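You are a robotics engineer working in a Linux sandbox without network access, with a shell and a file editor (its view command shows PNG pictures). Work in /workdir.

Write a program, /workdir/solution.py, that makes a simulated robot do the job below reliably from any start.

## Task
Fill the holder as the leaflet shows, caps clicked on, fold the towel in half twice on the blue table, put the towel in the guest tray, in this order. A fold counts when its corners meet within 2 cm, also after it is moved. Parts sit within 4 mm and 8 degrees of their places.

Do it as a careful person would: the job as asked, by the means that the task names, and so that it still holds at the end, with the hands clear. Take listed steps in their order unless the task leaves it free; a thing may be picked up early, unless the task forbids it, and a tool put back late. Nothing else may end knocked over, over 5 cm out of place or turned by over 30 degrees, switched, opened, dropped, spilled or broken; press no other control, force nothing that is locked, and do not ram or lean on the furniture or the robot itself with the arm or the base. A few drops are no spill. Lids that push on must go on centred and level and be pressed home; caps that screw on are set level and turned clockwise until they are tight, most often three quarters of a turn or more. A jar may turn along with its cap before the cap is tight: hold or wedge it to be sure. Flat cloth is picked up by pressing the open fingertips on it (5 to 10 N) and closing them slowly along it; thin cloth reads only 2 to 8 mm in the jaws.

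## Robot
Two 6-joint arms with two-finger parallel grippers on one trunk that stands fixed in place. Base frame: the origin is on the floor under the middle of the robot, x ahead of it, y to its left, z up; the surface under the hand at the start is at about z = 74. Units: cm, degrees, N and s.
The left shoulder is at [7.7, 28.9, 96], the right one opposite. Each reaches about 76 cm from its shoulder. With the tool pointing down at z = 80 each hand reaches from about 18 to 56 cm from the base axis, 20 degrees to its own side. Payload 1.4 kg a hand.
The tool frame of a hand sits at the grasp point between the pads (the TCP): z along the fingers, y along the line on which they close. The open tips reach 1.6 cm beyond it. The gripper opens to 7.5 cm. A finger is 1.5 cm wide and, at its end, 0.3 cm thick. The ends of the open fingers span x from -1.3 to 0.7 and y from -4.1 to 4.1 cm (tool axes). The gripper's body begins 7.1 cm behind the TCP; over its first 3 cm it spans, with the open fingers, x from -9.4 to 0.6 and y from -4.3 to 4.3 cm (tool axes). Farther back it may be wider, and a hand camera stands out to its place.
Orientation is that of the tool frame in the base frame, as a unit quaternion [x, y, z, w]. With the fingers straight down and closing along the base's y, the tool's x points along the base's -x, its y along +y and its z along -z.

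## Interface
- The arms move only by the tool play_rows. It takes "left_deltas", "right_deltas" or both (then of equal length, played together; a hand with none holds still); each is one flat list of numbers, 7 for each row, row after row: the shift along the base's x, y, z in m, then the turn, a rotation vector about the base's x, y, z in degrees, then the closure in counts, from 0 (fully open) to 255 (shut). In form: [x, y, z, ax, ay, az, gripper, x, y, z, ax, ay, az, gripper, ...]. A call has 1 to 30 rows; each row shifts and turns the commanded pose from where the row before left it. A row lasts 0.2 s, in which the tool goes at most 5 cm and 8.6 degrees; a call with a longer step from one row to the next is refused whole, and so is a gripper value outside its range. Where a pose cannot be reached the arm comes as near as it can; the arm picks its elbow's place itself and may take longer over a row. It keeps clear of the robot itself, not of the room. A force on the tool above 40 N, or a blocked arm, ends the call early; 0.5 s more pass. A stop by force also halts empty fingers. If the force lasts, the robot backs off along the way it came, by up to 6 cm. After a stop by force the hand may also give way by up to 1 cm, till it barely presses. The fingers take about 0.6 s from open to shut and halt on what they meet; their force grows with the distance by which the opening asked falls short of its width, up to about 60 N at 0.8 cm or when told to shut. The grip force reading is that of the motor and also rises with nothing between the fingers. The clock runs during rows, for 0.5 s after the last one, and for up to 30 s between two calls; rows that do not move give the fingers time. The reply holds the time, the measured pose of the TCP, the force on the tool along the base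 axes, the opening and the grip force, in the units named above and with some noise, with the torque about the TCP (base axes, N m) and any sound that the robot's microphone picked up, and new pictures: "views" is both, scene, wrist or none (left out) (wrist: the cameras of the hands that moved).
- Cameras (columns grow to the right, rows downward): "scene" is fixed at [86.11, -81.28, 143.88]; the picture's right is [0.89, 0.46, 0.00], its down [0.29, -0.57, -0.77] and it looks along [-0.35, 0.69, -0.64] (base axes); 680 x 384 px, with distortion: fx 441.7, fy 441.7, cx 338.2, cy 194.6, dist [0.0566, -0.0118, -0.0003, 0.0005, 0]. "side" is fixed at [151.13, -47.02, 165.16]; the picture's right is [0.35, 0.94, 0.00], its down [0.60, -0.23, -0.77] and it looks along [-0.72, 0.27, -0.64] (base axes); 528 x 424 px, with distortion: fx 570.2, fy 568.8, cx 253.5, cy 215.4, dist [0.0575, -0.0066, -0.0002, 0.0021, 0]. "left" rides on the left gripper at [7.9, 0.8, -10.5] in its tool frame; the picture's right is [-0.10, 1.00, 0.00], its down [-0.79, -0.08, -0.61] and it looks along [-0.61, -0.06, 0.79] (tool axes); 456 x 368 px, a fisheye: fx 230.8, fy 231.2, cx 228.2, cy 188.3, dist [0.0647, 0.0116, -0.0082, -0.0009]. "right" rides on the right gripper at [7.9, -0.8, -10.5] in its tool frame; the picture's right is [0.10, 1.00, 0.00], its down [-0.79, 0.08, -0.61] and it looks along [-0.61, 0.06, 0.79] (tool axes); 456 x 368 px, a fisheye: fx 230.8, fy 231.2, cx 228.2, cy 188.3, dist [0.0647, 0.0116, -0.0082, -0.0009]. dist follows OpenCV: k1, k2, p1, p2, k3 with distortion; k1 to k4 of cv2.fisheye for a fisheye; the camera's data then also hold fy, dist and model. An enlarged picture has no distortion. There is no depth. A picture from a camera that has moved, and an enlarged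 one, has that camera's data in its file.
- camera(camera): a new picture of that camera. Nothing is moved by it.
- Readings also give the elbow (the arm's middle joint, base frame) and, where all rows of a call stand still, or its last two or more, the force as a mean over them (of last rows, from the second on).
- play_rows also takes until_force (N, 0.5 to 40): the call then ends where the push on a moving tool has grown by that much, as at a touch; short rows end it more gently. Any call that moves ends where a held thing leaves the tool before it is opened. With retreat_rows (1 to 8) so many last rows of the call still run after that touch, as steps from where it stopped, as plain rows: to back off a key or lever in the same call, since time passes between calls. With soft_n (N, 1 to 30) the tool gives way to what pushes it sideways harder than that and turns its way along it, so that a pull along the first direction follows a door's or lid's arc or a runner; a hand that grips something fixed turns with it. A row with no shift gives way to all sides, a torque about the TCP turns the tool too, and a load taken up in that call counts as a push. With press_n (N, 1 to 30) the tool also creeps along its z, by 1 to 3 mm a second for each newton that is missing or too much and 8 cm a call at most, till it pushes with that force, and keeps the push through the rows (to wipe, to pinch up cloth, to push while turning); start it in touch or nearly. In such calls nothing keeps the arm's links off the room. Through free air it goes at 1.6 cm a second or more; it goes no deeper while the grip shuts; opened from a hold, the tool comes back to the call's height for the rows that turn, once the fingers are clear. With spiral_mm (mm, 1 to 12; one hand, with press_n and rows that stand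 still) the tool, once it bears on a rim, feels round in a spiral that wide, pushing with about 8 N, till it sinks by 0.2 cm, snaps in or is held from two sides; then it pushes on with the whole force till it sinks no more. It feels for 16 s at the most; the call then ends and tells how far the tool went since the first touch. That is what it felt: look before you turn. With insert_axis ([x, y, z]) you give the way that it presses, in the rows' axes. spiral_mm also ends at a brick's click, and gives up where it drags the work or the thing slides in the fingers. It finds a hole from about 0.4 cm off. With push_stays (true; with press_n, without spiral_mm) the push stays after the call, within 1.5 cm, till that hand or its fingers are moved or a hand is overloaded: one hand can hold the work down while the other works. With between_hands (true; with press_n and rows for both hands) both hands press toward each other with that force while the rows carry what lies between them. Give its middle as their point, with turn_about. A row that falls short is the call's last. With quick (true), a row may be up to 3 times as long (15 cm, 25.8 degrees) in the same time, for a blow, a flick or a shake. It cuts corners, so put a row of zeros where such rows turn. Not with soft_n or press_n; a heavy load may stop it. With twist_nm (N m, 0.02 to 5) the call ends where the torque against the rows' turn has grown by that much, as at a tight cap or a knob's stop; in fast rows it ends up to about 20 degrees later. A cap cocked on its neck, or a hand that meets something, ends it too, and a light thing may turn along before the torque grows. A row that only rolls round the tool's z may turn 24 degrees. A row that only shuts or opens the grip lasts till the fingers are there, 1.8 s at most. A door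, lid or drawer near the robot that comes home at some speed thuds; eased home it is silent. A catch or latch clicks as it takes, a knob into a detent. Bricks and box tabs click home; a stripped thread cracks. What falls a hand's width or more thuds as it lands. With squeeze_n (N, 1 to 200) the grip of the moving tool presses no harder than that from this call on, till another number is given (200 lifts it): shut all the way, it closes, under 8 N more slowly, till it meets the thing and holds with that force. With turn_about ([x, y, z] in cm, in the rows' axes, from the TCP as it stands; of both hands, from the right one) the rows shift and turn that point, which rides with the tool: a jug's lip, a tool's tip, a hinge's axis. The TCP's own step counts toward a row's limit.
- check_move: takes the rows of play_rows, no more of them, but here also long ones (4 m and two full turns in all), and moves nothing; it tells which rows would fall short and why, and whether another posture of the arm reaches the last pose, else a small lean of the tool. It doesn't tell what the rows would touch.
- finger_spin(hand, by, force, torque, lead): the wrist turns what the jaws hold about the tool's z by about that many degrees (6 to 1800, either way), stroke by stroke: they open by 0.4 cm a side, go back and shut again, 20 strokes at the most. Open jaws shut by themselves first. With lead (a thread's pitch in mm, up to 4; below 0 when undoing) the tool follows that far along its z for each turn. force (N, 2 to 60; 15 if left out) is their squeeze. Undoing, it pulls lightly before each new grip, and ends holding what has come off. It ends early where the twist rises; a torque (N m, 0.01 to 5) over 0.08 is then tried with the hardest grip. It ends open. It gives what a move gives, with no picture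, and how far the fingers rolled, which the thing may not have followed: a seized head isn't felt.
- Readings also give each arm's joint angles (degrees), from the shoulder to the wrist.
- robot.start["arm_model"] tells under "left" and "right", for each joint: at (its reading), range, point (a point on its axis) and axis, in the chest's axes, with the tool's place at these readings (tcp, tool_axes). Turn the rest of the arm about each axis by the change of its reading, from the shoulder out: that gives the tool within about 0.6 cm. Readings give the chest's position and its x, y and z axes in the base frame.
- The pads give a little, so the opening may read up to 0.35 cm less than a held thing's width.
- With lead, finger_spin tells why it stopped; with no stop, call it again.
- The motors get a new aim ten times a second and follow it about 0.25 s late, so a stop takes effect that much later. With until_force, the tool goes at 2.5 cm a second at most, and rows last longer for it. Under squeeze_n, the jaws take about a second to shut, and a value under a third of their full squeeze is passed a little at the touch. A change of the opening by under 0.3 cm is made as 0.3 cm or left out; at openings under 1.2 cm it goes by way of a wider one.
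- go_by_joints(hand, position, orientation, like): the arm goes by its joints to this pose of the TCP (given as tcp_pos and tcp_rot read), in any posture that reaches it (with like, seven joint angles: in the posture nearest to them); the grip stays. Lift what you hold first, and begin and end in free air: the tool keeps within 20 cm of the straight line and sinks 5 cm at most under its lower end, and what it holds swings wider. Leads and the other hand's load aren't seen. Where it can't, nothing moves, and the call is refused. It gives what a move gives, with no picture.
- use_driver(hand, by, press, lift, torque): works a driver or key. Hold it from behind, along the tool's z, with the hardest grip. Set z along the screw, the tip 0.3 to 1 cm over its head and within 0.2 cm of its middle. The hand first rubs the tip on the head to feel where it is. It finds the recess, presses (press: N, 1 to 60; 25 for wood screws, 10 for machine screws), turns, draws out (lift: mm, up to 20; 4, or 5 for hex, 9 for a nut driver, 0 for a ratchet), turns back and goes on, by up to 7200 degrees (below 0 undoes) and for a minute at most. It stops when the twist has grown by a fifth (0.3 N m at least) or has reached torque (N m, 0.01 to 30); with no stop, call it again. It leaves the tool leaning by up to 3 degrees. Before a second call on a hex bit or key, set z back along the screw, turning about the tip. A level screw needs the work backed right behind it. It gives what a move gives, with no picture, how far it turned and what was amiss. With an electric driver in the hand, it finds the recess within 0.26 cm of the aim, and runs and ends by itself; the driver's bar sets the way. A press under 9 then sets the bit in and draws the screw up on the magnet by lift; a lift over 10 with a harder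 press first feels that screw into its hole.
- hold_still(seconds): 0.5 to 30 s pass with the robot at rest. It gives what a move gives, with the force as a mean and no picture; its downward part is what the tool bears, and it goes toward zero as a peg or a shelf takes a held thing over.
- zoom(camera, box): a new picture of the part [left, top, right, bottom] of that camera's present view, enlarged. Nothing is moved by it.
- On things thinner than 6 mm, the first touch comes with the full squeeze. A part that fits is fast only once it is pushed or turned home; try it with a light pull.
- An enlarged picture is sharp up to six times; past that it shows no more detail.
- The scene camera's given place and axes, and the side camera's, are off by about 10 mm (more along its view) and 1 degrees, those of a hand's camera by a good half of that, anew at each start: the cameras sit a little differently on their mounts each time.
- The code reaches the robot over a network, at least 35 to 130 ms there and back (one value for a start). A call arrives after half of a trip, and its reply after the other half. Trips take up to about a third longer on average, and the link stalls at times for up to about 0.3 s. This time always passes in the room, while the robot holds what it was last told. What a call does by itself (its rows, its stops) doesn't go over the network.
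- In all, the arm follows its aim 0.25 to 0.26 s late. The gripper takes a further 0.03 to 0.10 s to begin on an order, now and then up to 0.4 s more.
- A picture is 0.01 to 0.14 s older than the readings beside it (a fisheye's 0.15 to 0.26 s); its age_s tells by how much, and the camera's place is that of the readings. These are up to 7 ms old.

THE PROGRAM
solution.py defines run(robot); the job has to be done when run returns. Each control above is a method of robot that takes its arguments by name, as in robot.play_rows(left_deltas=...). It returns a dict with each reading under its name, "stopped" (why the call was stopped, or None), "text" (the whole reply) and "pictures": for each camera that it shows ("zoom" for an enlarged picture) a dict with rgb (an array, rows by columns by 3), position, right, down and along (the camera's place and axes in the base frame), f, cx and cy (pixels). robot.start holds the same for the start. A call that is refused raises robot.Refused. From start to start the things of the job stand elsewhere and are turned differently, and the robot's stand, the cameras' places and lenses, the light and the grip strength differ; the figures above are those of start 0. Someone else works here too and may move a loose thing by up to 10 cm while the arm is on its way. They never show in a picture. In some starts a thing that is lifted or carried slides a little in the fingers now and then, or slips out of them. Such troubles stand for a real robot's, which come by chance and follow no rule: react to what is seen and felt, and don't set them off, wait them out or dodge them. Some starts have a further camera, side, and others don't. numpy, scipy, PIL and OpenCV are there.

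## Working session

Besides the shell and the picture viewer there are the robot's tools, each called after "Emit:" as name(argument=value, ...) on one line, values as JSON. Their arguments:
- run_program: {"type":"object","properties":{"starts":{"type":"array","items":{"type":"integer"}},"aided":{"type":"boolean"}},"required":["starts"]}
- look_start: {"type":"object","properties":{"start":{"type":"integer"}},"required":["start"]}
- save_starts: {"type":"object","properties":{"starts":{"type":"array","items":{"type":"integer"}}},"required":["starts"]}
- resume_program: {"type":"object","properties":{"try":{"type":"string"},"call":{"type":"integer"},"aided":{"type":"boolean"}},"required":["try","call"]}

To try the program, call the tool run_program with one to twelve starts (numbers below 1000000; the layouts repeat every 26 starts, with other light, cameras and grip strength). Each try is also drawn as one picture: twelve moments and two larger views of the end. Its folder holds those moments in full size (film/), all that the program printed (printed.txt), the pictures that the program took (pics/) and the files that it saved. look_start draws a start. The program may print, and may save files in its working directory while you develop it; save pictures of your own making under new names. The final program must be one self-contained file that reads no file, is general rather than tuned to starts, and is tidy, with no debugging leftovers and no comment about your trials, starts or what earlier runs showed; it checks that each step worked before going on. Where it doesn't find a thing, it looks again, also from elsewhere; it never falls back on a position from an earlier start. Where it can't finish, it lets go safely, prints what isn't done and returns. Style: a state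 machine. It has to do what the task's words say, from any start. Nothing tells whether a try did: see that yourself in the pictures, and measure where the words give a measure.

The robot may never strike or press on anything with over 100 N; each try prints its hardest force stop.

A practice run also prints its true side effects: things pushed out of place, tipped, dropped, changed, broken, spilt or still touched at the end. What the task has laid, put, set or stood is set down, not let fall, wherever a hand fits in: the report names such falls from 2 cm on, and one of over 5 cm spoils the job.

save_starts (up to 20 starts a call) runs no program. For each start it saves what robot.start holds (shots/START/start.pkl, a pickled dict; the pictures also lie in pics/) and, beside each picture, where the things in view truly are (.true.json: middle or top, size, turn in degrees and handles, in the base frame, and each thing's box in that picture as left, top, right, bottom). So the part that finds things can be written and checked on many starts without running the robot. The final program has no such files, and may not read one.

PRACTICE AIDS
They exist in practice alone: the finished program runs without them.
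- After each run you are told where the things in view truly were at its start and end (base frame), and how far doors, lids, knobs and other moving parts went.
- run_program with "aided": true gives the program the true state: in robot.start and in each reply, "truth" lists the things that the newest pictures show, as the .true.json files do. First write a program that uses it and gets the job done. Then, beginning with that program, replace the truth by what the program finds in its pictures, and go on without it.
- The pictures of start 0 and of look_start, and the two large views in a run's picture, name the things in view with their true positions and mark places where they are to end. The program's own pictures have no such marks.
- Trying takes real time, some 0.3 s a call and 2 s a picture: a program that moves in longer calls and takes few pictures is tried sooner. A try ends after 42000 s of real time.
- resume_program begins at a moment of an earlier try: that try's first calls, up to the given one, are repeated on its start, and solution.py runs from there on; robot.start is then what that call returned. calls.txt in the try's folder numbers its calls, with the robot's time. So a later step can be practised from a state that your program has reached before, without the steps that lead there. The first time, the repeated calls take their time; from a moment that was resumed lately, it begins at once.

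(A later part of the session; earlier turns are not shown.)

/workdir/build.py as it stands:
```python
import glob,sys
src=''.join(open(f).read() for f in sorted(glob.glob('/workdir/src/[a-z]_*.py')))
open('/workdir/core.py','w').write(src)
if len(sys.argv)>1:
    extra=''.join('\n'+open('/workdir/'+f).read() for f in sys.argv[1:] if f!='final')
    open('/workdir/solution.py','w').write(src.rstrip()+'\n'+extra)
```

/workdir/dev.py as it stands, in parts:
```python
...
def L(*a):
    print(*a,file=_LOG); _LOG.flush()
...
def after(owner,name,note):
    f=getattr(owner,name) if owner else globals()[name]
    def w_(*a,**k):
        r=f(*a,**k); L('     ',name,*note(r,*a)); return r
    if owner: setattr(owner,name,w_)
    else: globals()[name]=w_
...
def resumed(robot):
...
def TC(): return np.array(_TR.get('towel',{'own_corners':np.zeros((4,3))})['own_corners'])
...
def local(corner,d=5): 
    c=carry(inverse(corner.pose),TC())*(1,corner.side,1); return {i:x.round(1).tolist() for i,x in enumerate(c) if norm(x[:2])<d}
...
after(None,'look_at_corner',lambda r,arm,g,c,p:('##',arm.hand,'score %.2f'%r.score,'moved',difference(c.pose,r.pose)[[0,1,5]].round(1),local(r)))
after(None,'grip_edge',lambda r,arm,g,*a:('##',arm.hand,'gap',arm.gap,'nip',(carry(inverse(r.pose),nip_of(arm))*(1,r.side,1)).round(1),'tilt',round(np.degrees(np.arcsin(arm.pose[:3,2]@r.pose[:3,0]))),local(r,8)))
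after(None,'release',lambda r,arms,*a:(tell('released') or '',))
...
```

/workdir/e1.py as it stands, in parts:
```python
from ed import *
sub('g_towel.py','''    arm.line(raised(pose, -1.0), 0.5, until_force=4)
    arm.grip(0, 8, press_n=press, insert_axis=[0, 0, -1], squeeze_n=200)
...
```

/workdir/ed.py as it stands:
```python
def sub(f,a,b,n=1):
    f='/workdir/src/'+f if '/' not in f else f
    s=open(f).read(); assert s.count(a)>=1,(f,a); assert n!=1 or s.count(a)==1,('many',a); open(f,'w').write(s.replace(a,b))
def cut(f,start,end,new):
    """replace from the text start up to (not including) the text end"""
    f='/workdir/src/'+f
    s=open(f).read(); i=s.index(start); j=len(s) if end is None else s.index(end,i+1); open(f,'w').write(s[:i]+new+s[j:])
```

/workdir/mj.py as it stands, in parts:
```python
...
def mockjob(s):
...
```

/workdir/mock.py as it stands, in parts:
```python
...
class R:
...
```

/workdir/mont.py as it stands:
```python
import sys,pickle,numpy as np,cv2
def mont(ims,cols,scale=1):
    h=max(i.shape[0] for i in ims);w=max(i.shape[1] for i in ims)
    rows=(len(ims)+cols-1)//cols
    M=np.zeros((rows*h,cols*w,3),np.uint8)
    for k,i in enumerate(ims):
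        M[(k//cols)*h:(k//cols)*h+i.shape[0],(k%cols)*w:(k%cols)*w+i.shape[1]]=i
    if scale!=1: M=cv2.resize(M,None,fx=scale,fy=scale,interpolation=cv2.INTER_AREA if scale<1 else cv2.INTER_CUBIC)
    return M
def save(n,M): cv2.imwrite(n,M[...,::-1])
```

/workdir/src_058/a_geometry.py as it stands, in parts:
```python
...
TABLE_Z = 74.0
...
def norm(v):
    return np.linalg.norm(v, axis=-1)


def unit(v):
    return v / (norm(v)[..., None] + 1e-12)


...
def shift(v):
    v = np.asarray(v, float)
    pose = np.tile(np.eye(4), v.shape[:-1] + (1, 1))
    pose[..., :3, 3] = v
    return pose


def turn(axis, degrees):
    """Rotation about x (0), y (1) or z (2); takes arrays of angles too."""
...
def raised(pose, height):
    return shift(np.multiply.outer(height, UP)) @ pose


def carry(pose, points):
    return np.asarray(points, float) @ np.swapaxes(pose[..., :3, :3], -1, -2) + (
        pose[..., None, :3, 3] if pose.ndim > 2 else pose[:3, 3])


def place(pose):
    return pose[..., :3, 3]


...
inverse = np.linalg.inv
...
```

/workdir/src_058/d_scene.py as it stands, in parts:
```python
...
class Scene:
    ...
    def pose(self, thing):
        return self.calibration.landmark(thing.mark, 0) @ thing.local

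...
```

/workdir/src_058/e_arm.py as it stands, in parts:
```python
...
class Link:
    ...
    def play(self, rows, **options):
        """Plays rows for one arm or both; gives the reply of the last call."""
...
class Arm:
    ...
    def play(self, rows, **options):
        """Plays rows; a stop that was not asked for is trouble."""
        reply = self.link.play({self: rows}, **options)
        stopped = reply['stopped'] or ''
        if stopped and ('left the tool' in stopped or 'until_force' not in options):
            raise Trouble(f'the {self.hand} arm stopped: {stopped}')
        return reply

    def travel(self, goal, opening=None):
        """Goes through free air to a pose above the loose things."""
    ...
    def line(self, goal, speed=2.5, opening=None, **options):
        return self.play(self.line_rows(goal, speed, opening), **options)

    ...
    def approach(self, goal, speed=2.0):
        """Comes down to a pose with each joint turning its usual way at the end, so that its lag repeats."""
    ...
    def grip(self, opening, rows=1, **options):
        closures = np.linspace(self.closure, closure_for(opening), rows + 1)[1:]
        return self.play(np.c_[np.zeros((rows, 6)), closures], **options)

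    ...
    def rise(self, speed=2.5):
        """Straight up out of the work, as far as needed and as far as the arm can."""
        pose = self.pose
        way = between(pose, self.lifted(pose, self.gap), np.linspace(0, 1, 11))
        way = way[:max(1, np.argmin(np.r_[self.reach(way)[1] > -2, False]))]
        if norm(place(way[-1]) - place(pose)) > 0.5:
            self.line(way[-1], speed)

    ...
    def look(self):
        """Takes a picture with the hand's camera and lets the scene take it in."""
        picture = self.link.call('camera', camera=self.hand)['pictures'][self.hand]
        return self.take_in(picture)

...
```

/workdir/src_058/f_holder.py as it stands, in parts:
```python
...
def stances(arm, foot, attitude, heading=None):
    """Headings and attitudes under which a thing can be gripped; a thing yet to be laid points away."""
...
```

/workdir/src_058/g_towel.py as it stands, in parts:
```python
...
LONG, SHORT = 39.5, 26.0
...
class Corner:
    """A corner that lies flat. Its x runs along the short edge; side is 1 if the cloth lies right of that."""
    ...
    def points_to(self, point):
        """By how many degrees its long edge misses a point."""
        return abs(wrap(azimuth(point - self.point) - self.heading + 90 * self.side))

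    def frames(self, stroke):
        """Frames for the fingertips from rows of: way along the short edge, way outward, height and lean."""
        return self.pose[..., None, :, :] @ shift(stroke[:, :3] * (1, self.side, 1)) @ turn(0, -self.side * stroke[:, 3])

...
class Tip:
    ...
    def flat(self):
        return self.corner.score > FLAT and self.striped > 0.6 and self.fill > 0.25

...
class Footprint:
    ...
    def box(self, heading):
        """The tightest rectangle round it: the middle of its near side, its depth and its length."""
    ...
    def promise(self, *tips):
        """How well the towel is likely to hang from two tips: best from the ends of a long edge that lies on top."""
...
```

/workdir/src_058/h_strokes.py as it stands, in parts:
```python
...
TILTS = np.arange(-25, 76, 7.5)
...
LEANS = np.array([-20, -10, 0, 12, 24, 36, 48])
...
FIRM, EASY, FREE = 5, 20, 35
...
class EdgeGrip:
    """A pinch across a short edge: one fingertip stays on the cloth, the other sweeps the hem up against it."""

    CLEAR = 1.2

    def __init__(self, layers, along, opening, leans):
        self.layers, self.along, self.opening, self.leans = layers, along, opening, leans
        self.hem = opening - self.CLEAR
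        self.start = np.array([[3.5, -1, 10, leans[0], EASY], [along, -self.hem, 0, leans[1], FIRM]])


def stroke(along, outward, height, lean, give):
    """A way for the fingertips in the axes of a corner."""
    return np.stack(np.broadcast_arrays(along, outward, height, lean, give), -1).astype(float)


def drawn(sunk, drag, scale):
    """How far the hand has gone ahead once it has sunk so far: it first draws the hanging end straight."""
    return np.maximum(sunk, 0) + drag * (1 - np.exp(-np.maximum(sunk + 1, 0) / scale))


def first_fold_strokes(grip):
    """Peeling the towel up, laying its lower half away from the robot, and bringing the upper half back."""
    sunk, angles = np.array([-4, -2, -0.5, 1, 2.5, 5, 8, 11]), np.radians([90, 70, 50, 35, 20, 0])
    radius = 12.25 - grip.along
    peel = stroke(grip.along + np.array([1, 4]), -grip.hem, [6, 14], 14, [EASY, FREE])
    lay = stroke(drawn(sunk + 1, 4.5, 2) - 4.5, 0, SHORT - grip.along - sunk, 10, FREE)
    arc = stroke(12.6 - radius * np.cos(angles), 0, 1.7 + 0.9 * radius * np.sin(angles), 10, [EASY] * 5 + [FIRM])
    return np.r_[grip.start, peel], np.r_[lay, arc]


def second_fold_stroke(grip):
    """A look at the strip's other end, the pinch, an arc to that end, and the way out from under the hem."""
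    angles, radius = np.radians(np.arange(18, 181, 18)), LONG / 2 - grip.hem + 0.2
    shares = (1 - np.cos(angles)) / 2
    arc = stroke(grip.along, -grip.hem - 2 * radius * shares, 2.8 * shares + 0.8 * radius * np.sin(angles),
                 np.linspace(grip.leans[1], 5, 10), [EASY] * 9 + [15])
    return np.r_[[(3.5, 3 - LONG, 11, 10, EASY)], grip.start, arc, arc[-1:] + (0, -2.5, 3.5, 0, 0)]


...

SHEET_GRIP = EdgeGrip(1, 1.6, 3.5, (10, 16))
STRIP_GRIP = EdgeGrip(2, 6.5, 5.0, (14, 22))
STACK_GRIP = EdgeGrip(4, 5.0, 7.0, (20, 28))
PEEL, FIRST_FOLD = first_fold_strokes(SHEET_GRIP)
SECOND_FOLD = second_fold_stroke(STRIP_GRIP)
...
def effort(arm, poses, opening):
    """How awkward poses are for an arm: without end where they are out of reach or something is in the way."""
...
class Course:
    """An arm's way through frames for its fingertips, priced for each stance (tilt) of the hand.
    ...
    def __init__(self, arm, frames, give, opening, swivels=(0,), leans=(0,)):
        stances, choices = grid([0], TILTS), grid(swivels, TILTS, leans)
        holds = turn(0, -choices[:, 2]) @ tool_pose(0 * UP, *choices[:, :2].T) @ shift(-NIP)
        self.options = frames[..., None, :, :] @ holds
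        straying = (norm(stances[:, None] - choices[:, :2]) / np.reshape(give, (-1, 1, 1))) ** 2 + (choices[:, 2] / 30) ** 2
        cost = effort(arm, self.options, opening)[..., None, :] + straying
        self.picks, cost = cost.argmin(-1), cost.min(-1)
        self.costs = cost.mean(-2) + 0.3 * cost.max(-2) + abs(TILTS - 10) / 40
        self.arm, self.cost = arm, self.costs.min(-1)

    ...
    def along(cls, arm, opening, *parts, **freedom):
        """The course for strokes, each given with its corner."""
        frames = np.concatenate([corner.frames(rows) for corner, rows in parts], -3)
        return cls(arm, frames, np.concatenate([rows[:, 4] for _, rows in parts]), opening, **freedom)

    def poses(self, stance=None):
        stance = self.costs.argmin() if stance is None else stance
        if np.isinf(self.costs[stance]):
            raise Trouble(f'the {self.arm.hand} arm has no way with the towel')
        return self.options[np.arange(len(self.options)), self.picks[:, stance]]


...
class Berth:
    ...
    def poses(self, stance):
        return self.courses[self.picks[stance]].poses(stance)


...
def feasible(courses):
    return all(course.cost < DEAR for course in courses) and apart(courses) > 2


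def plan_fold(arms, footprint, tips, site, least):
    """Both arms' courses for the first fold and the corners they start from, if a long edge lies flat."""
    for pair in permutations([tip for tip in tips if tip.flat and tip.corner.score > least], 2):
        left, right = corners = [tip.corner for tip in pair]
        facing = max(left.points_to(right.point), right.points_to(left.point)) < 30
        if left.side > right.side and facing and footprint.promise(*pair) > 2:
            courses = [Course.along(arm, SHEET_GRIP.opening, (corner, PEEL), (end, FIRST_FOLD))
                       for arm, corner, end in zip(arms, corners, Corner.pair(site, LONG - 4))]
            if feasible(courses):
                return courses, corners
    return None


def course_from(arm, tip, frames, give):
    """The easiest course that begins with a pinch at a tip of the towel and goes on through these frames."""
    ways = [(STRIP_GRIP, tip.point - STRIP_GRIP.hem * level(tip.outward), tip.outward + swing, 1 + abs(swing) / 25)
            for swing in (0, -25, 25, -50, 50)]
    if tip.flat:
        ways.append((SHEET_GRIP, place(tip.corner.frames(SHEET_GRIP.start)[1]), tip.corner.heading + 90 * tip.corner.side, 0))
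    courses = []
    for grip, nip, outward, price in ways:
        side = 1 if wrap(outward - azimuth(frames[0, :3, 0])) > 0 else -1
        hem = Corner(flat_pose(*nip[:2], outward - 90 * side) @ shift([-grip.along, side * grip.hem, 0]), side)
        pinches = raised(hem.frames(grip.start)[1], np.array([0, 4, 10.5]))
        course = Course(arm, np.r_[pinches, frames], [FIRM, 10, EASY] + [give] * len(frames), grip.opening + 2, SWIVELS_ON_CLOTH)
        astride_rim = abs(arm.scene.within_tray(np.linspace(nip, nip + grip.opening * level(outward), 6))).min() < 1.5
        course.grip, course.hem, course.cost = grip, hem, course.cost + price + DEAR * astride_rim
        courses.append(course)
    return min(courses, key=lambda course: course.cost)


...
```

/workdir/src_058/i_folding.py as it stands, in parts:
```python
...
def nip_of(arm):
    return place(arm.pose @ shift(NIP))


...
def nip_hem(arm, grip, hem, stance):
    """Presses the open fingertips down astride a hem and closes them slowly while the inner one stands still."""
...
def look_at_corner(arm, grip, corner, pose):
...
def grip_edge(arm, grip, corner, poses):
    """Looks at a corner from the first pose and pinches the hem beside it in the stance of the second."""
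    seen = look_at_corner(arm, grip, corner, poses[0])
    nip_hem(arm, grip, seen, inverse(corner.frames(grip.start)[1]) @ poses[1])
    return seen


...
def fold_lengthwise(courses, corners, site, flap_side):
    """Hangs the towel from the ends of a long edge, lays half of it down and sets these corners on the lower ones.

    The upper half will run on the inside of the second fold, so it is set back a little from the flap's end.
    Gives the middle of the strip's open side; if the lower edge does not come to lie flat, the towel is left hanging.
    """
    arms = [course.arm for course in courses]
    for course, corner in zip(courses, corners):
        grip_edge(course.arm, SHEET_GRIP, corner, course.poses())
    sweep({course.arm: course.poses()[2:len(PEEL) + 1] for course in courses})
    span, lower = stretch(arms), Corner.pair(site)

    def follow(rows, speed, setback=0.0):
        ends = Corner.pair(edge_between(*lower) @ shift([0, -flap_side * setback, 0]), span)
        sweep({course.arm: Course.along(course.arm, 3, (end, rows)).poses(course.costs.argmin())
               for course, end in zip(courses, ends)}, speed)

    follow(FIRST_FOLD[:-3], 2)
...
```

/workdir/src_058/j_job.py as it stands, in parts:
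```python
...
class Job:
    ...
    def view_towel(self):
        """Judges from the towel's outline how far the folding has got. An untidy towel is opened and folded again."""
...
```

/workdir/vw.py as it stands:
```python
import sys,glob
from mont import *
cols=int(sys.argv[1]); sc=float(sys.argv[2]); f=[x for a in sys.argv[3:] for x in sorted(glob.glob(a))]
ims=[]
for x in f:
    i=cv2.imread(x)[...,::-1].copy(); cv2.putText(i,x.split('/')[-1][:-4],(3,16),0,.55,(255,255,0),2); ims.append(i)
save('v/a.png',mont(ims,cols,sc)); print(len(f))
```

```bash
cd /workdir && for s in 104 105 106 107 109 110 112 115 121 122 127; do echo -n "$s: "; grep "left the tool" runs/058_start$s/log.txt | grep -v TROUBLE | awk '{printf "%s:%s ",$1,$3}' | sed 's/[a-z_]*>[a-z_]*>//g'; echo; done
python - <<'E'
from ed import *
sub('g_towel.py','''    def frames(self, stroke):''','''    def long_hem(self, facing, inset=0.0):
        """Axes like a corner's for a pinch across the long edge, by a hand that faces left (1) or right (-1)."""
        return Corner(self.pose @ shift([0, -self.side * inset, 0]) @ turn(2, 90 * facing), facing)

    def frames(self, stroke):''')
sub('h_strokes.py','"""A pinch across a short edge:','"""A pinch across an edge:')
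sub('h_strokes.py','[[3.5, -1, 10,','[[min(3.5, along + 2), -1, 10,')
cut('h_strokes.py','    radius = 12.25 - grip.along','def second_fold_stroke','''    radius, lean = 12.25 - grip.hem, grip.leans[1]
    peel = stroke(0, -grip.hem - np.array([1, 4]), [6, 14], lean, 10)
    lay = stroke(0, 4.5 - drawn(sunk + 1, 4.5, 2), SHORT - grip.hem - sunk, lean, 10)
    arc = stroke(0, radius * np.cos(angles) - 12.25, 1.7 + 0.9 * radius * np.sin(angles), lean, [10] * 5 + [FIRM])
    return np.r_[grip.start, peel], np.r_[lay, arc]


''')
sub('h_strokes.py','SHEET_GRIP = EdgeGrip(1, 1.6, 3.5, (10, 16))','''SHEET_GRIP = EdgeGrip(1, 1.6, 3.5, (10, 16))
HEM_GRIP = EdgeGrip(1, 0, 3.5, (10, 16))
INSET = 1.8''')
sub('h_strokes.py','first_fold_strokes(SHEET_GRIP)','first_fold_strokes(HEM_GRIP)')
sub('h_strokes.py','''        straying = (norm(stances[:, None] - choices[:, :2]) / np.reshape(give, (-1, 1, 1))) ** 2 + (choices[:, 2] / 30) ** 2
        cost = effort(arm, self.options, opening)[..., None, :] + straying''','''        straying = (norm(stances[:, None] - choices[:, :2]) / np.reshape(give, (-1, 1, 1))) ** 2
        leaning = (choices[:, 2] / np.where(place(frames)[..., 2:] > TABLE_Z + 1, 30, 3)) ** 2
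        cost = (effort(arm, self.options, opening) + leaning)[..., None, :] + straying''')
cut('h_strokes.py','def plan_fold','def course_from','''def hem_course(arm, facing, *parts):
    """The course of a hand that holds the long edge beside a corner; the strokes are given with corner and inset."""
    course = Course.along(arm, HEM_GRIP.opening, *[(corner.long_hem(facing, inset), rows) for corner, inset, rows in parts],
                          leans=facing * LEANS)
    course.facing = facing
    return course


def plan_fold(arms, footprint, tips, site, least):
    """Both arms' courses for the first fold and the corners they start from, if a long edge lies flat."""
    for pair in permutations([tip for tip in tips if tip.flat and tip.corner.score > least], 2):
        left, right = corners = [tip.corner for tip in pair]
        in_line = max(left.points_to(right.point), right.points_to(left.point)) < 30
        if left.side > right.side and in_line and footprint.promise(*pair) > 2:
            courses = [min((hem_course(arm, facing, (corner, INSET, PEEL), (end, INSET + 0.5, FIRST_FOLD)) for facing in (1, -1)),
                           key=lambda course: course.cost) for arm, corner, end in zip(arms, corners, Corner.pair(site))]
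            if feasible(courses):
                return courses, corners
    return None


''')
sub('i_folding.py','''        grip_edge(course.arm, SHEET_GRIP, corner, course.poses())
''','''        seen = look_at_corner(course.arm, HEM_GRIP, corner, course.poses()[0])
        stance = inverse(corner.long_hem(course.facing, INSET).frames(HEM_GRIP.start)[1]) @ course.poses()[1]
        nip_hem(course.arm, HEM_GRIP, seen.long_hem(course.facing, INSET), stance)
''')
sub('i_folding.py','Course.along(course.arm, 3, (end, rows)).poses','hem_course(course.arm, course.facing, (end, 0, rows)).poses')
E
python build.py; cat > q4.py <<'E'
from mj import *
for s in map(int,sys.argv[1:]):
    job,W=mockjob(s); arms=job.arms; print(s,end=' ')
    rows=[]
    for inset in (3,6,9):
        us=np.arange(-24,13,6); fr=W@shift(np.c_[us,np.full(len(us),inset-35.5),0*us])@turn(2,90)
        cs=Corner.pair(fr); out=[]
        for a,c in zip(arms,cs):
            C=[hem_course(a,f,(c,INSET,PEEL[:2]),(c,INSET,FIRST_FOLD[[0,7,-1]])) for f in (1,-1)]; k=np.argmin([x.cost for x in C],0)
            out.append(['%s%d/%.0f'%('LR'[j],TILTS[C[j].costs[i].argmin()],C[j].cost[i]) if C[j].cost[i]<12 else '-' for i,j in enumerate(k)])
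        print('\n  ',inset,' | '.join('%d: %s %s'%(u,l,r) for u,l,r in zip(us,*out) if '-' not in (l,r)),end='')
    print()
E
(python q4.py 0 4 7 11 14 16 > /tmp/a.txt & python q4.py 1 3 8 18 19 15 17 > /tmp/b.txt; wait); cat /tmp/a.txt /tmp/b.txt
```

```text
104: 337:nip_hem 397:nip_hem 505:nip_hem 551:nip_hem 
105: 373:nip_hem 426:nip_hem 595:nip_hem 
106: 270:nip_hem 331:nip_hem 374:nip_hem 383:nip_hem 452:nip_hem 
107: 56:line 286:nip_hem 403:nip_hem 460:nip_hem 566:nip_hem 574:nip_hem 602:nip_hem 612:sweep 685:nip_hem 
109: 252:nip_hem 277:nip_hem 316:nip_hem 422:nip_hem 
110: 251:nip_hem 406:nip_hem 457:nip_hem 465:nip_hem 512:sweep 534:nip_hem 544:sweep 
112: 344:sweep 415:sweep 
115: 318:sweep 
121: 240:nip_hem 296:nip_hem 
122: 259:nip_hem 389:sweep 409:nip_hem 463:nip_hem 
127: 241:nip_hem 339:nip_hem 394:nip_hem 
0 
   3 -12: R-10/4 R12/1 | -6: R-2/4 R12/1 | 0: R20/2 R12/1 | 6: R35/2 R35/2
   6 -18: R-17/6 R12/1 | -12: R-10/4 R12/1 | -6: R5/2 R12/1 | 0: R27/2 R20/1 | 6: R35/2 R42/11 | 12: R35/2 R27/3
   9 -18: R-10/4 R12/1 | -12: R-2/3 R12/1 | -6: R12/2 R12/1 | 0: R20/1 R12/2 | 12: R35/2 R35/3
4 
   3 -24: L-17/6 L42/2 | 6: R-10/7 R12/1 | 12: R-10/4 R12/2
   6 -24: L-10/4 L35/2 | -18: L-17/8 L20/2 | 6: R-10/6 R12/2 | 12: R-2/3 R12/3
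   9 -24: L-10/4 L35/3 | -18: L-17/6 R-2/2 | 6: R-2/4 R5/2 | 12: R5/2 R12/2
7 
   3 -12: R-10/6 R12/1 | -6: R-2/3 R12/2 | 0: R12/1 R12/2 | 6: R12/1 R27/2
   6 -12: R-10/5 R12/2 | -6: R5/2 R12/2 | 0: R12/1 R20/2 | 6: R12/1 R35/2 | 12: R20/1 R27/4
   9 -18: R-10/7 R12/2 | -12: R-2/3 R12/2 | -6: R12/1 R12/2 | 0: R12/1 L-2/2 | 6: R12/1 R42/3 | 12: R12/1 R27/11
11 
   3 -6: R-10/4 R12/1 | 0: R-2/3 R12/1 | 6: R20/1 R20/1 | 12: R27/2 R35/2
   6 -12: R-10/5 R12/1 | -6: R-10/4 R12/1 | 0: R5/2 R12/1 | 6: R20/1 R12/2
   9 -12: R-10/4 R12/1 | -6: R-2/3 R12/1 | 0: R12/1 R12/2 | 6: R20/1 R20/2 | 12: R20/2 R20/3
14 
   3 -12: R-10/4 R12/1 | -6: R-2/3 R12/1 | 0: R12/2 R12/1
   6 -18: R-17/6 R12/1 | -12: R-10/4 R12/1 | -6: R5/2 R12/1 | 0: R20/1 R12/2 | 12: R35/2 R35/2
   9 -18: R-10/5 R12/1 | -12: R-2/3 R12/1 | -6: R12/1 R12/2 | 0: R20/1 R12/2 | 12: R35/2 R42/3
16 
   3 -12: R-10/4 R12/1 | -6: R-2/4 R12/1 | 0: R20/2 R12/1
   6 -18: R-17/6 R12/1 | -12: R-10/4 R12/1 | -6: R5/2 R12/1 | 0: R27/2 R20/1
   9 -18: R-10/4 R12/1 | -12: R-2/3 R12/1 | -6: R12/2 R12/1 | 0: R20/1 R12/2 | 12: R35/2 R27/4
1 
   3 -24: L12/1 L12/1 | -18: L12/1 L12/1 | -12: R12/1 L12/1 | -6: R12/1 L12/1 | 0: R12/1 L12/1 | 6: R12/1 L-2/2 | 12: R12/1 L-17/4
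   6 -24: L12/1 L12/1 | -18: L12/1 L12/1 | -12: R12/1 L12/1 | -6: R12/1 L12/1 | 0: R12/1 L12/1
   9 -24: L12/1 L12/1 | -18: L12/1 L12/1 | -12: R12/1 L12/1 | -6: R12/1 L12/1 | 0: R12/1 L12/1 | 12: R12/1 R12/2
3 
   3 -24: L12/1 L12/1 | -18: L12/1 L12/1 | -12: R12/1 L12/1 | -6: R12/1 L12/1 | 0: R12/1 L12/1 | 6: R12/1 L12/1
   6 -24: L12/1 L12/1 | -18: R12/1 L12/1 | -12: R12/1 L12/1 | -6: R12/1 L12/1 | 0: R12/1 L12/1 | 6: R12/1 L-10/11 | 12: R12/1 L12/2
   9 -24: L12/1 L12/1 | -18: R12/1 L12/1 | -12: R12/1 L12/1 | -6: R12/1 L12/1 | 0: R12/1 L12/1 | 6: R12/1 R12/1 | 12: R12/1 R-10/8
8 
   3 -24: L35/2 L35/2 | -18: L20/2 L35/2 | -12: L12/1 L12/2 | -6: L12/1 L-2/4 | 0: L12/1 L-10/4
   6 -24: L35/2 L35/2 | -18: L27/2 L35/2 | -12: L12/1 L20/2 | -6: L12/1 L-2/3 | 0: L12/1 L-10/4
   9 -24: L35/2 L35/2 | -18: L27/2 L27/2 | -12: L12/2 L20/1 | -6: L12/1 L5/2 | 0: L12/1 L-10/4
18 
   3 
   6 
   9 -24: L12/1 L12/2 | -18: L12/2 L5/2 | -12: L5/2 L5/2 | -6: L5/3 L5/2 | 0: R5/2 L5/2 | 6: R5/2 L5/2 | 12: R5/2 R-2/4
19 
   3 -24: L12/7 L12/7 | -12: R12/7 L12/7 | -6: R12/7 L12/7
   6 -24: L12/1 L12/1 | -18: R12/2 L12/1 | -12: R12/1 L12/1 | -6: R12/1 L12/1 | 0: R12/1 R-17/4 | 6: R12/1 R12/2 | 12: R12/1 R12/2
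   9 -24: L12/1 L12/1 | -18: R12/1 L12/1 | -12: R12/1 L12/1 | -6: R12/1 L12/1 | 6: R12/1 L12/8 | 12: R12/1 R12/7
15 
   3 -6: R-25/11 R12/1 | 0: R-10/5 R12/1 | 6: R5/3 R12/1 | 12: R27/2 R12/2
   6 -6: R-10/4 R12/1 | 0: R-2/3 R12/1 | 6: R12/2 R20/1 | 12: R27/2 R27/2
   9 -12: R-25/11 R12/1 | -6: R-10/4 R12/1 | 0: R5/3 R12/1 | 6: R20/1 R27/2
17 
   3 -6: R-25/11 R12/1 | 0: R-10/5 R12/1 | 6: R5/3 R12/1 | 12: R27/2 R20/1
   6 -6: R-10/4 R12/1 | 0: R-2/3 R12/1 | 6: R12/2 R12/1 | 12: R27/2 R27/2
   9 -12: R-25/11 R12/1 | -6: R-10/4 R12/1 | 0: R5/3 R12/1 | 6: R20/1 R20/1
```

```bash
cd /workdir && cat mock.py | head -60; cat go1; cat > x1.py <<'E'
def best_pose(arm,frames,opening=0.5):
    return Course(arm,frames,FIRM,opening).poses()
def rel(c): return {i:x.round(1).tolist() for i,x in enumerate(carry(inverse(c.pose),TC())*(1,c.side,1)) if norm(x[:2])<7}
def drag(arm,c,at,step,z,force):
    P=best_pose(arm,c.frames(stroke(at[0],at[1],[10,z],0,5))); arm.rise(); arm.travel(P[0],0); arm.look(); b=rel(c)
    arm.line(raised(P[1],3)); arm.approach(raised(P[1],1)); arm.line(P[1],0.7)
    press=dict(press_n=force,insert_axis=[0,0,-1]); arm.grip(0,3,**press); p0=nip_of(arm); d=c.pose[:3,:3]@np.r_[step[0],step[1]*c.side,0]; u=unit(d); sent=0
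    for k in range(8):
        left=norm(d)-(nip_of(arm)-p0)@u
        if left<0.15: break
        arm.play(np.array([np.r_[u*left/200,0,0,0,255]]*2)); sent+=left
    got=(nip_of(arm)-p0)@u; z1=nip_of(arm)[2]-74; m=rel(c)
    arm.play(np.array([np.r_[u*(got-sent)/100,0,0,0,255],np.r_[0,0,.01,0,0,0,255],np.r_[0,0,.02,0,0,0,255]])); arm.rise(); arm.look()
    L('  ## drag',at,step,force,'z %.1f %.1f sent %.1f got %.1f'%(p0[2]-74,z1,sent,got),b,m,rel(c))
def shove(arm,c,y,to):
    P=best_pose(arm,c.frames(stroke([-4,-4,to-0.7,-2.5],y,[10,.4,.4,.6],0,5))); arm.rise(); arm.travel(P[0],0); arm.look(); b=rel(c)
    arm.line(raised(P[1],3)); arm.approach(P[1]); arm.line(P[2],0.6); m=rel(c); n=(carry(inverse(c.pose),nip_of(arm))*(1,c.side,1)).round(1); arm.line(P[3],1); arm.rise(); arm.look()
    L('  ## shove',to,'nip',n,b,m,rel(c))
def main(robot):
    job,state=resumed(robot); site,fs=job.fold_site
    job.fold_lengthwise(); job.view_towel()
    for rep in range(2):
        near,depth,length=job.towel.box(job.open_side); ends=Corner.pair(near,length)
        for arm,c in zip(job.arms,ends):
            try:
                drag(arm,c,(3,-2.5),(-1.2,0),1.3,(2,5)[rep])
                shove(arm,c,-2,0.3)
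            except Trouble as e: L('TROUBLE',e)
        job.view_towel(); near,depth,length=job.towel.box(job.open_side); ends=Corner.pair(near,length)
        cs=[min((hem_course(arm,f,(c,INSET,PEEL),(e,INSET+.5,FIRST_FOLD)) for f in (1,-1)),key=lambda x:x.cost) for arm,c,e in zip(job.arms,ends,Corner.pair(site))]
        HEM_GRIP.leans=(2,5); HEM_GRIP.layers=2
        edge=fold_lengthwise(cs,ends,site,fs)
        if edge is None: L('not flat'); return
        job.folds=1; job.view_towel()
E
python - <<'E'
from ed import *
sub('/workdir/dev.py',"after(None,'grip_edge',","after(None,'nip_hem',lambda r,arm,g,h,*a:('##',arm.hand,'gap',arm.gap,'nip',(carry(inverse(h.pose),nip_of(arm))*(1,h.side,1)).round(1),'tilt',round(np.degrees(np.arcsin(arm.pose[:3,2]@h.pose[:3,0]))),'side',h.side,local(h,8)))\n0 and after(None,'grip_edge',")
E
ls runs/058_start107/snap | grep -E "^39"; echo 058_start107/snap/396.pkl > resume.txt; python build.py dev.py x1.py
```

```text
"""kinematic dry run of solution.py from the snapshot in resume.txt:  python mock.py RUN CALL"""
import sys,os,pickle,runpy,numpy as np
run,n=sys.argv[1],int(sys.argv[2]); d='/workdir/runs/mock_'+run.split('_')[1]; os.makedirs(d,exist_ok=True)
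C=pickle.load(open(f'/workdir/runs/{run}/calls.pkl','rb')); tr=[c[2]['truth'] for c in C if c[2].get('truth')][-1]
tr2=[c[2]['truth'] for c in pickle.load(open(f'/workdir/runs/{os.environ.get("TR",run)}/calls.pkl','rb')) if c[2].get('truth')][-1]
os.chdir(d); G=runpy.run_path('/workdir/solution.py'); G=G['run'].__globals__
class R:
    class Refused(Exception): pass
    start=dict(truth=tr,time_s=1)
def call(self,control,**k):
    r=self.readings; out=dict(stopped=None,text='',time_s=0,truth=tr if len(G['_CALLS'])<int(os.environ.get('AT',0)) else tr2)
    for h in G['HANDS']:
        if h+'_deltas' in k:
            P=G['shift'](r[h+'_tcp_pos']); P[:3,:3]=G['Rotation'].from_quat(r[h+'_tcp_rot']).as_matrix()
            rows=np.reshape(k[h+'_deltas'],(-1,7))
            assert (np.linalg.norm(rows[:,:3],axis=1)<=.05).all() and (np.linalg.norm(rows[:,3:6],axis=1)<=8.6).all(),'row too long'
            for row in rows: P=G['stepped'](P,row[:6]*G['ROW_UNITS'])
            lk=G['Linkage'](h); a=lk.solve(P)[0]; s=lk.side
            r[h+'_joint angles']=[-s*a[0],a[1],0,a[2]+90,a[3]+90,s*a[4]+90,s*a[5]]
            r[h+'_tcp_pos']=P[:3,3]; r[h+'_tcp_rot']=G['Rotation'].from_matrix(P[:3,:3]).as_quat(); r[h+'_finger_gap']=max(.4,7.5*(1-rows[-1,6]/255))
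    return {**r,**out,'pictures':{}}
G['_call']=call; G['Arm'].look=lambda s:None; G['shot']=lambda *a,**k:None; G['zoomin']=G['zoomtip']=lambda *a,**k:None; G['_snap']=lambda *a:None
G['run'](R())
#!/bin/bash
# ./go1 'variant' [run call]: build, dry run, leave the variant in place
cd /workdir; echo "$1" > variants.txt; python build.py dev.py xh.py x1.py; python mock.py ${2:-037_start29} ${3:-366} 2>&1 | tail -2; grep -a "slack" runs/mock_*/log.txt | cut -d: -f2 | tail -8; echo "$1" > variants.txt
396.pkl
```

```bash
cd /workdir && python - <<'E'
from ed import *
sub('/workdir/mock.py',"G['run'](R())","""def _f(s,*a,**k): return G['Corner'](s.pose,s.side,1.0)
G['Corner'].fitted=_f; G['film']=lambda *a:None; G['release']=G['_release']; G['Footprint'].still_there=lambda *a:True
G['Job'].view_towel=lambda s:'finish'; G['holds_cloth']=lambda a:a.closure>250
G['run'](R())""")
E
python mock.py 058_start107 396 | tail -3; tail -25 runs/mock_start107/log.txt | cut -c1-170; grep -c TROUBLE runs/mock_start107/log.txt
```

```text
KeyError: 'left_tcp_pos'
Traceback (most recent call last):
  File "/workdir/solution.py", line 2934, in run
    try: main(robot)
         ~~~~^^^^^^^
  File "/workdir/solution.py", line 3025, in main
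    job,state=resumed(robot); site,fs=job.fold_site
              ~~~~~~~^^^^^^^
  File "/workdir/solution.py", line 2910, in resumed
    fresh=Job(robot); job.troubles=0
  File "/workdir/solution.py", line 2599, in __init__
    self.arms = self.left, self.right = [Arm(hand, self.link, self.scene) for hand in HANDS]
                                         ~~~^^^^^^^^^^^^^^^^^^^^^^^^^^^^^
  File "/workdir/solution.py", line 1323, in __init__
    self.command, self.lag, self.sense = self.read_pose, np.zeros(6), np.ones(6)
                                         ^^^^^^^^^^^^^^
  File "/workdir/solution.py", line 1339, in read_pose
    pose = shift(self.reading('tcp_pos'))
                 ~~~~~~~~~~~~^^^^^^^^^^^
  File "/workdir/solution.py", line 1327, in reading
    return self.link.readings[f'{self.hand}_{name}']
           ~~~~~~~~~~~~~~~~~~^^^^^^^^^^^^^^^^^^^^^^^
KeyError: 'left_tcp_pos'

0
```

```bash
cd /workdir && python - <<'E'
from ed import *
sub('/workdir/mock.py',"start=dict(truth=tr,time_s=1)","start={**next(c[2] for c in C[:n][::-1] if 'left_tcp_pos' in c[2]),'truth':tr}")
E
time python mock.py 058_start107 396 | tail -3; tail -12 runs/mock_start107/log.txt | cut -c1-170; grep TROUBLE runs/mock_start107/log.txt
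```

```text
528 t0 fold_lengthwise>stretch>widen 2  l [ 29.33  29.07 103.71] F[-1.8  2.2 -0.4] gap 0.4/0.1 r [ 29.35 -12.91 103.89] F[-0.2 -0.2 -0.4] gap 0.4/0.0 
529 t0 fold_lengthwise>stretch>widen 2  l [ 29.33  29.82 103.71] F[-1.8  2.2 -0.4] gap 0.4/0.1 r [ 29.35 -13.66 103.89] F[-0.2 -0.2 -0.4] gap 0.4/0.0 
530 t0 fold_lengthwise>stretch>widen 2  l [ 29.33  30.57 103.71] F[-1.8  2.2 -0.4] gap 0.4/0.1 r [ 29.35 -14.41 103.89] F[-0.2 -0.2 -0.4] gap 0.4/0.0 
      stretch ## 44.9 z [75.9 74.8 75.1 74.8]
531 t0 follow>sweep>sweep 22  l [39.69 30.6  84.5 ] F[-1.8  2.2 -0.4] gap 0.4/0.1 r [ 39.57 -14.36  84.56] F[-0.2 -0.2 -0.4] gap 0.4/0.0 
532 t0 follow>sweep>sweep 5  l [36.68 30.1  80.69] F[-1.8  2.2 -0.4] gap 0.4/0.1 r [ 36.51 -14.8   80.77] F[-0.2 -0.2 -0.4] gap 0.4/0.0 
533 t0 follow>sweep>sweep 5  l [36.03 30.1  77.6 ] F[-1.8  2.2 -0.4] gap 0.4/0.1 r [ 35.83 -14.8   77.68] F[-0.2 -0.2 -0.4] gap 0.4/0.0 
534 t0 main>fold_lengthwise>release 6  l [36.03 30.1  77.6 ] F[-1.8  2.2 -0.4] gap 3.0/0.1 r [ 35.83 -14.8   77.68] F[-0.2 -0.2 -0.4] gap 3.0/0.0 
535 t0 release>rise>line 8  l [36.14 30.09 86.31] F[-1.8  2.2 -0.4] gap 3.0/0.1 
536 t0 release>rise>line 8  r [ 36.02 -14.78  86.41] F[-0.2 -0.2 -0.4] gap 3.0/0.0 
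  ## released [[44.5, -33.2, 75.9], [43.9, -35.4, 74.8], [42.5, -35.3, 75.1], [43.1, -33.7, 74.8]] open 0.27 d03,12 1.5 1.4 01,23 2.3 1.7 02,13 2.9 1.9
      release 
real	0m2.451s
user	0m2.556s
sys	0m0.100s
```

Emit:
resume_program(try="058_start107", call=396, aided=true)

```text
start 107: the program ran to its end; ended at 925 s after 131 calls; force stops 0; side effects: guest towel is still touched; picture: runs/059_start107/film.png
truly, at the start (base frame, cm): mini shampoo bottle middle [51.7, 18.0, 77.6], turned 176.0 degrees; mini hair oil bottle middle [76.4, 18.5, 77.6], turned 27.0 degrees; mini body wash bottle middle [32.2, 11.8, 77.6], turned 161.0 degrees; mini lotion bottle middle [62.8, 14.0, 77.6], turned -108.0 degrees; talc shaker middle [52.3, 7.5, 77.3], turned 70.0 degrees; bottle cap middle [45.7, 26.6, 74.8], turned -64.0 degrees; bottle cap middle [54.1, 23.5, 74.8], turned 90.0 degrees; bottle cap middle [52.6, 38.8, 74.8], turned -158.0 degrees; bottle cap middle [46.7, 10.9, 74.8], turned 67.0 degrees; towel middle [46.9, -14.5, 76.3], its own corners [[43.2, -5.2, 74.3], [43.0, -18.4, 74.3], [44.2, -27.9, 74.3], [49.9, -3.7, 74.3]], 26% lying open; blue table top [64.0, -7.0, 74.0], turned -90.0 degrees; tray top [48.1, -42.3, 74.5], turned -119.0 degrees; bottle holder middle [62.5, -7.0, 75.2], turned -90.0 degrees; guest tray middle [48.1, -42.3, 75.4], turned -119.0 degrees
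truly, at the end (base frame, cm): mini shampoo bottle middle [62.4, 4.2, 78.4], turned 166.0 degrees; mini hair oil bottle middle [62.5, -1.3, 78.4], turned 6.0 degrees; mini body wash bottle middle [62.6, -7.1, 78.4], turned 111.0 degrees; mini lotion bottle middle [62.5, -12.5, 78.4], turned 82.0 degrees; talc shaker middle [62.6, -18.3, 78.1], turned 57.0 degrees; bottle cap middle [62.6, -7.1, 81.9], turned -93.0 degrees; bottle cap middle [62.4, 4.2, 81.9], turned 63.0 degrees; bottle cap middle [62.5, -1.3, 81.9], turned 161.0 degrees; bottle cap middle [62.5, -12.5, 81.9], turned 39.0 degrees; towel middle [30.0, 9.6, 92.7], its own corners [[34.1, -2.5, 79.2], [29.5, 27.9, 100.8], [29.6, 27.9, 102.1], [29.8, -11.4, 101.8]], 23% lying open; blue table top [64.0, -7.0, 74.0], turned -90.0 degrees; tray top [48.1, -42.3, 74.5], turned -119.0 degrees; bottle holder middle [62.5, -7.0, 75.2], turned -90.0 degrees
```

```bash
cd /workdir; grep -E "##|TROUBLE|not flat" runs/059_start107/log.txt | grep -v "## released\|## view" | sed 's/^ *//' | cut -c1-290; python vw.py 5 .5 'runs/059_start107/o*' 'runs/059_start107/t[0-9]*'
```

```text
look_at_corner ## left score 0.96 moved [ 0.  -0.1  0. ] {2: [0.5, -0.5, 0.3]}
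nip_hem ## left gap 0.25 nip [ 0.3 -2.6  0.1] tilt 14 side -1 {2: [-0.5, -2.7, 0.6]}
look_at_corner ## right score 0.96 moved [0.3 0.  2. ] {3: [0.2, -0.2, 0.3]}
nip_hem ## right gap 0.23 nip [ 0.1 -2.3 -0.1] tilt 13 side 1 {3: [-0.9, -2.1, 0.4]}
stretch ## 36.9 z [ 77.2  76.2 101.2 101.7]
lower ## score 1.00 moved [-5.1 -0.2  2. ] {1: [0.4, -0.2, 0.4]}
lower ## score 0.98 moved [-3.7 -0.3  0. ] {0: [0.7, 0.3, 0.3]}
lower ## score 0.85 moved [ 0.1  0.5 -4. ] {1: [0.3, -0.6, 0.4], 2: [2.4, -1.2, 4.5]}
lower ## score 0.90 moved [ 0.6 -0.6  5. ] {0: [0.2, -0.2, 0.3], 3: [2.7, -0.6, 5.0]}
laid ## left nip [ 2.6 -2.1  1.7] lean 12 {1: [0.3, -0.6, 0.4], 2: [2.7, -1.3, 2.1]}
laid ## right nip [ 2.3 -1.5  1.6] lean 11 {0: [0.2, -0.2, 0.3], 3: [2.1, -0.5, 2.0]}
after ## {1: [0.2, -0.6, 0.3], 2: [0.4, -1.1, 0.9]}
after ## {0: [0.2, -0.2, 0.3], 3: [0.4, -0.1, 0.9]}
## box [13.  40.2] tray -48.6
## drag (3, -2.5) (-1.2, 0) 2 z 0.9 0.8 sent 1.2 got 1.1 {1: [0.4, -0.3, 0.3], 2: [0.5, -0.8, 0.9]} {1: [-0.2, -0.4, 0.3], 2: [-0.3, -0.8, 0.9]} {1: [-0.1, -0.4, 0.3], 2: [-0.1, -0.8, 0.9]}
## shove 0.3 nip [-0.7 -2.1  0.3] {1: [-0.1, -0.4, 0.3], 2: [-0.1, -0.8, 0.9]} {1: [1.2, -0.2, 0.3], 2: [1.9, -0.7, 0.8]} {1: [1.0, -0.2, 0.3], 2: [1.2, -0.5, 0.9]}
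## drag (3, -2.5) (-1.2, 0) 2 z 0.9 0.6 sent 1.4 got 1.3 {0: [0.4, -0.2, 0.3], 3: [0.6, -0.1, 0.9]} {0: [-0.9, -0.5, 0.3], 3: [-0.7, -0.4, 0.9]} {0: [-0.9, -0.5, 0.3], 3: [-0.7, -0.4, 0.9]}
## shove 0.3 nip [-0.6 -2.   0.4] {0: [-0.9, -0.5, 0.3], 3: [-0.7, -0.4, 0.9]} {0: [1.0, -0.2, 0.3], 3: [2.0, -0.5, 0.9]} {0: [0.2, -0.2, 0.3], 3: [1.0, -0.1, 0.9]}
## box [12.9 40.3] tray -48.9
look_at_corner ## left score 0.99 moved [ 0.1 -0.1 -1. ] {1: [0.3, -0.2, 0.3], 2: [0.5, -0.5, 0.9]}
nip_hem ## left gap 0.86 nip [ 0.1 -1.7  0.3] tilt 13 side -1 {1: [-1.4, -1.1, 0.5], 2: [-1.1, -1.4, 1.7]}
look_at_corner ## right score 0.96 moved [0.2 0.2 1. ] {0: [0.5, -0.0, 0.3], 3: [1.2, 0.0, 0.9]}
nip_hem ## right gap 0.29 nip [ 0.5 -2.4  0.1] tilt 13 side 1 {0: [-1.4, -1.2, 0.2], 3: [-1.0, -2.3, 1.3]}
stretch ## 36.8 z [ 79.  100.9 102.2 102.1]
lower ## score 0.70 moved [ 5.3 -3.7 22. ] {1: [1.9, 3.5, 7.7], 2: [2.0, 3.4, 9.0]}
lower ## score 0.56 moved [  5.8   5.7 -13. ] {0: [-0.6, -2.3, 0.3]}
not flat
20
```

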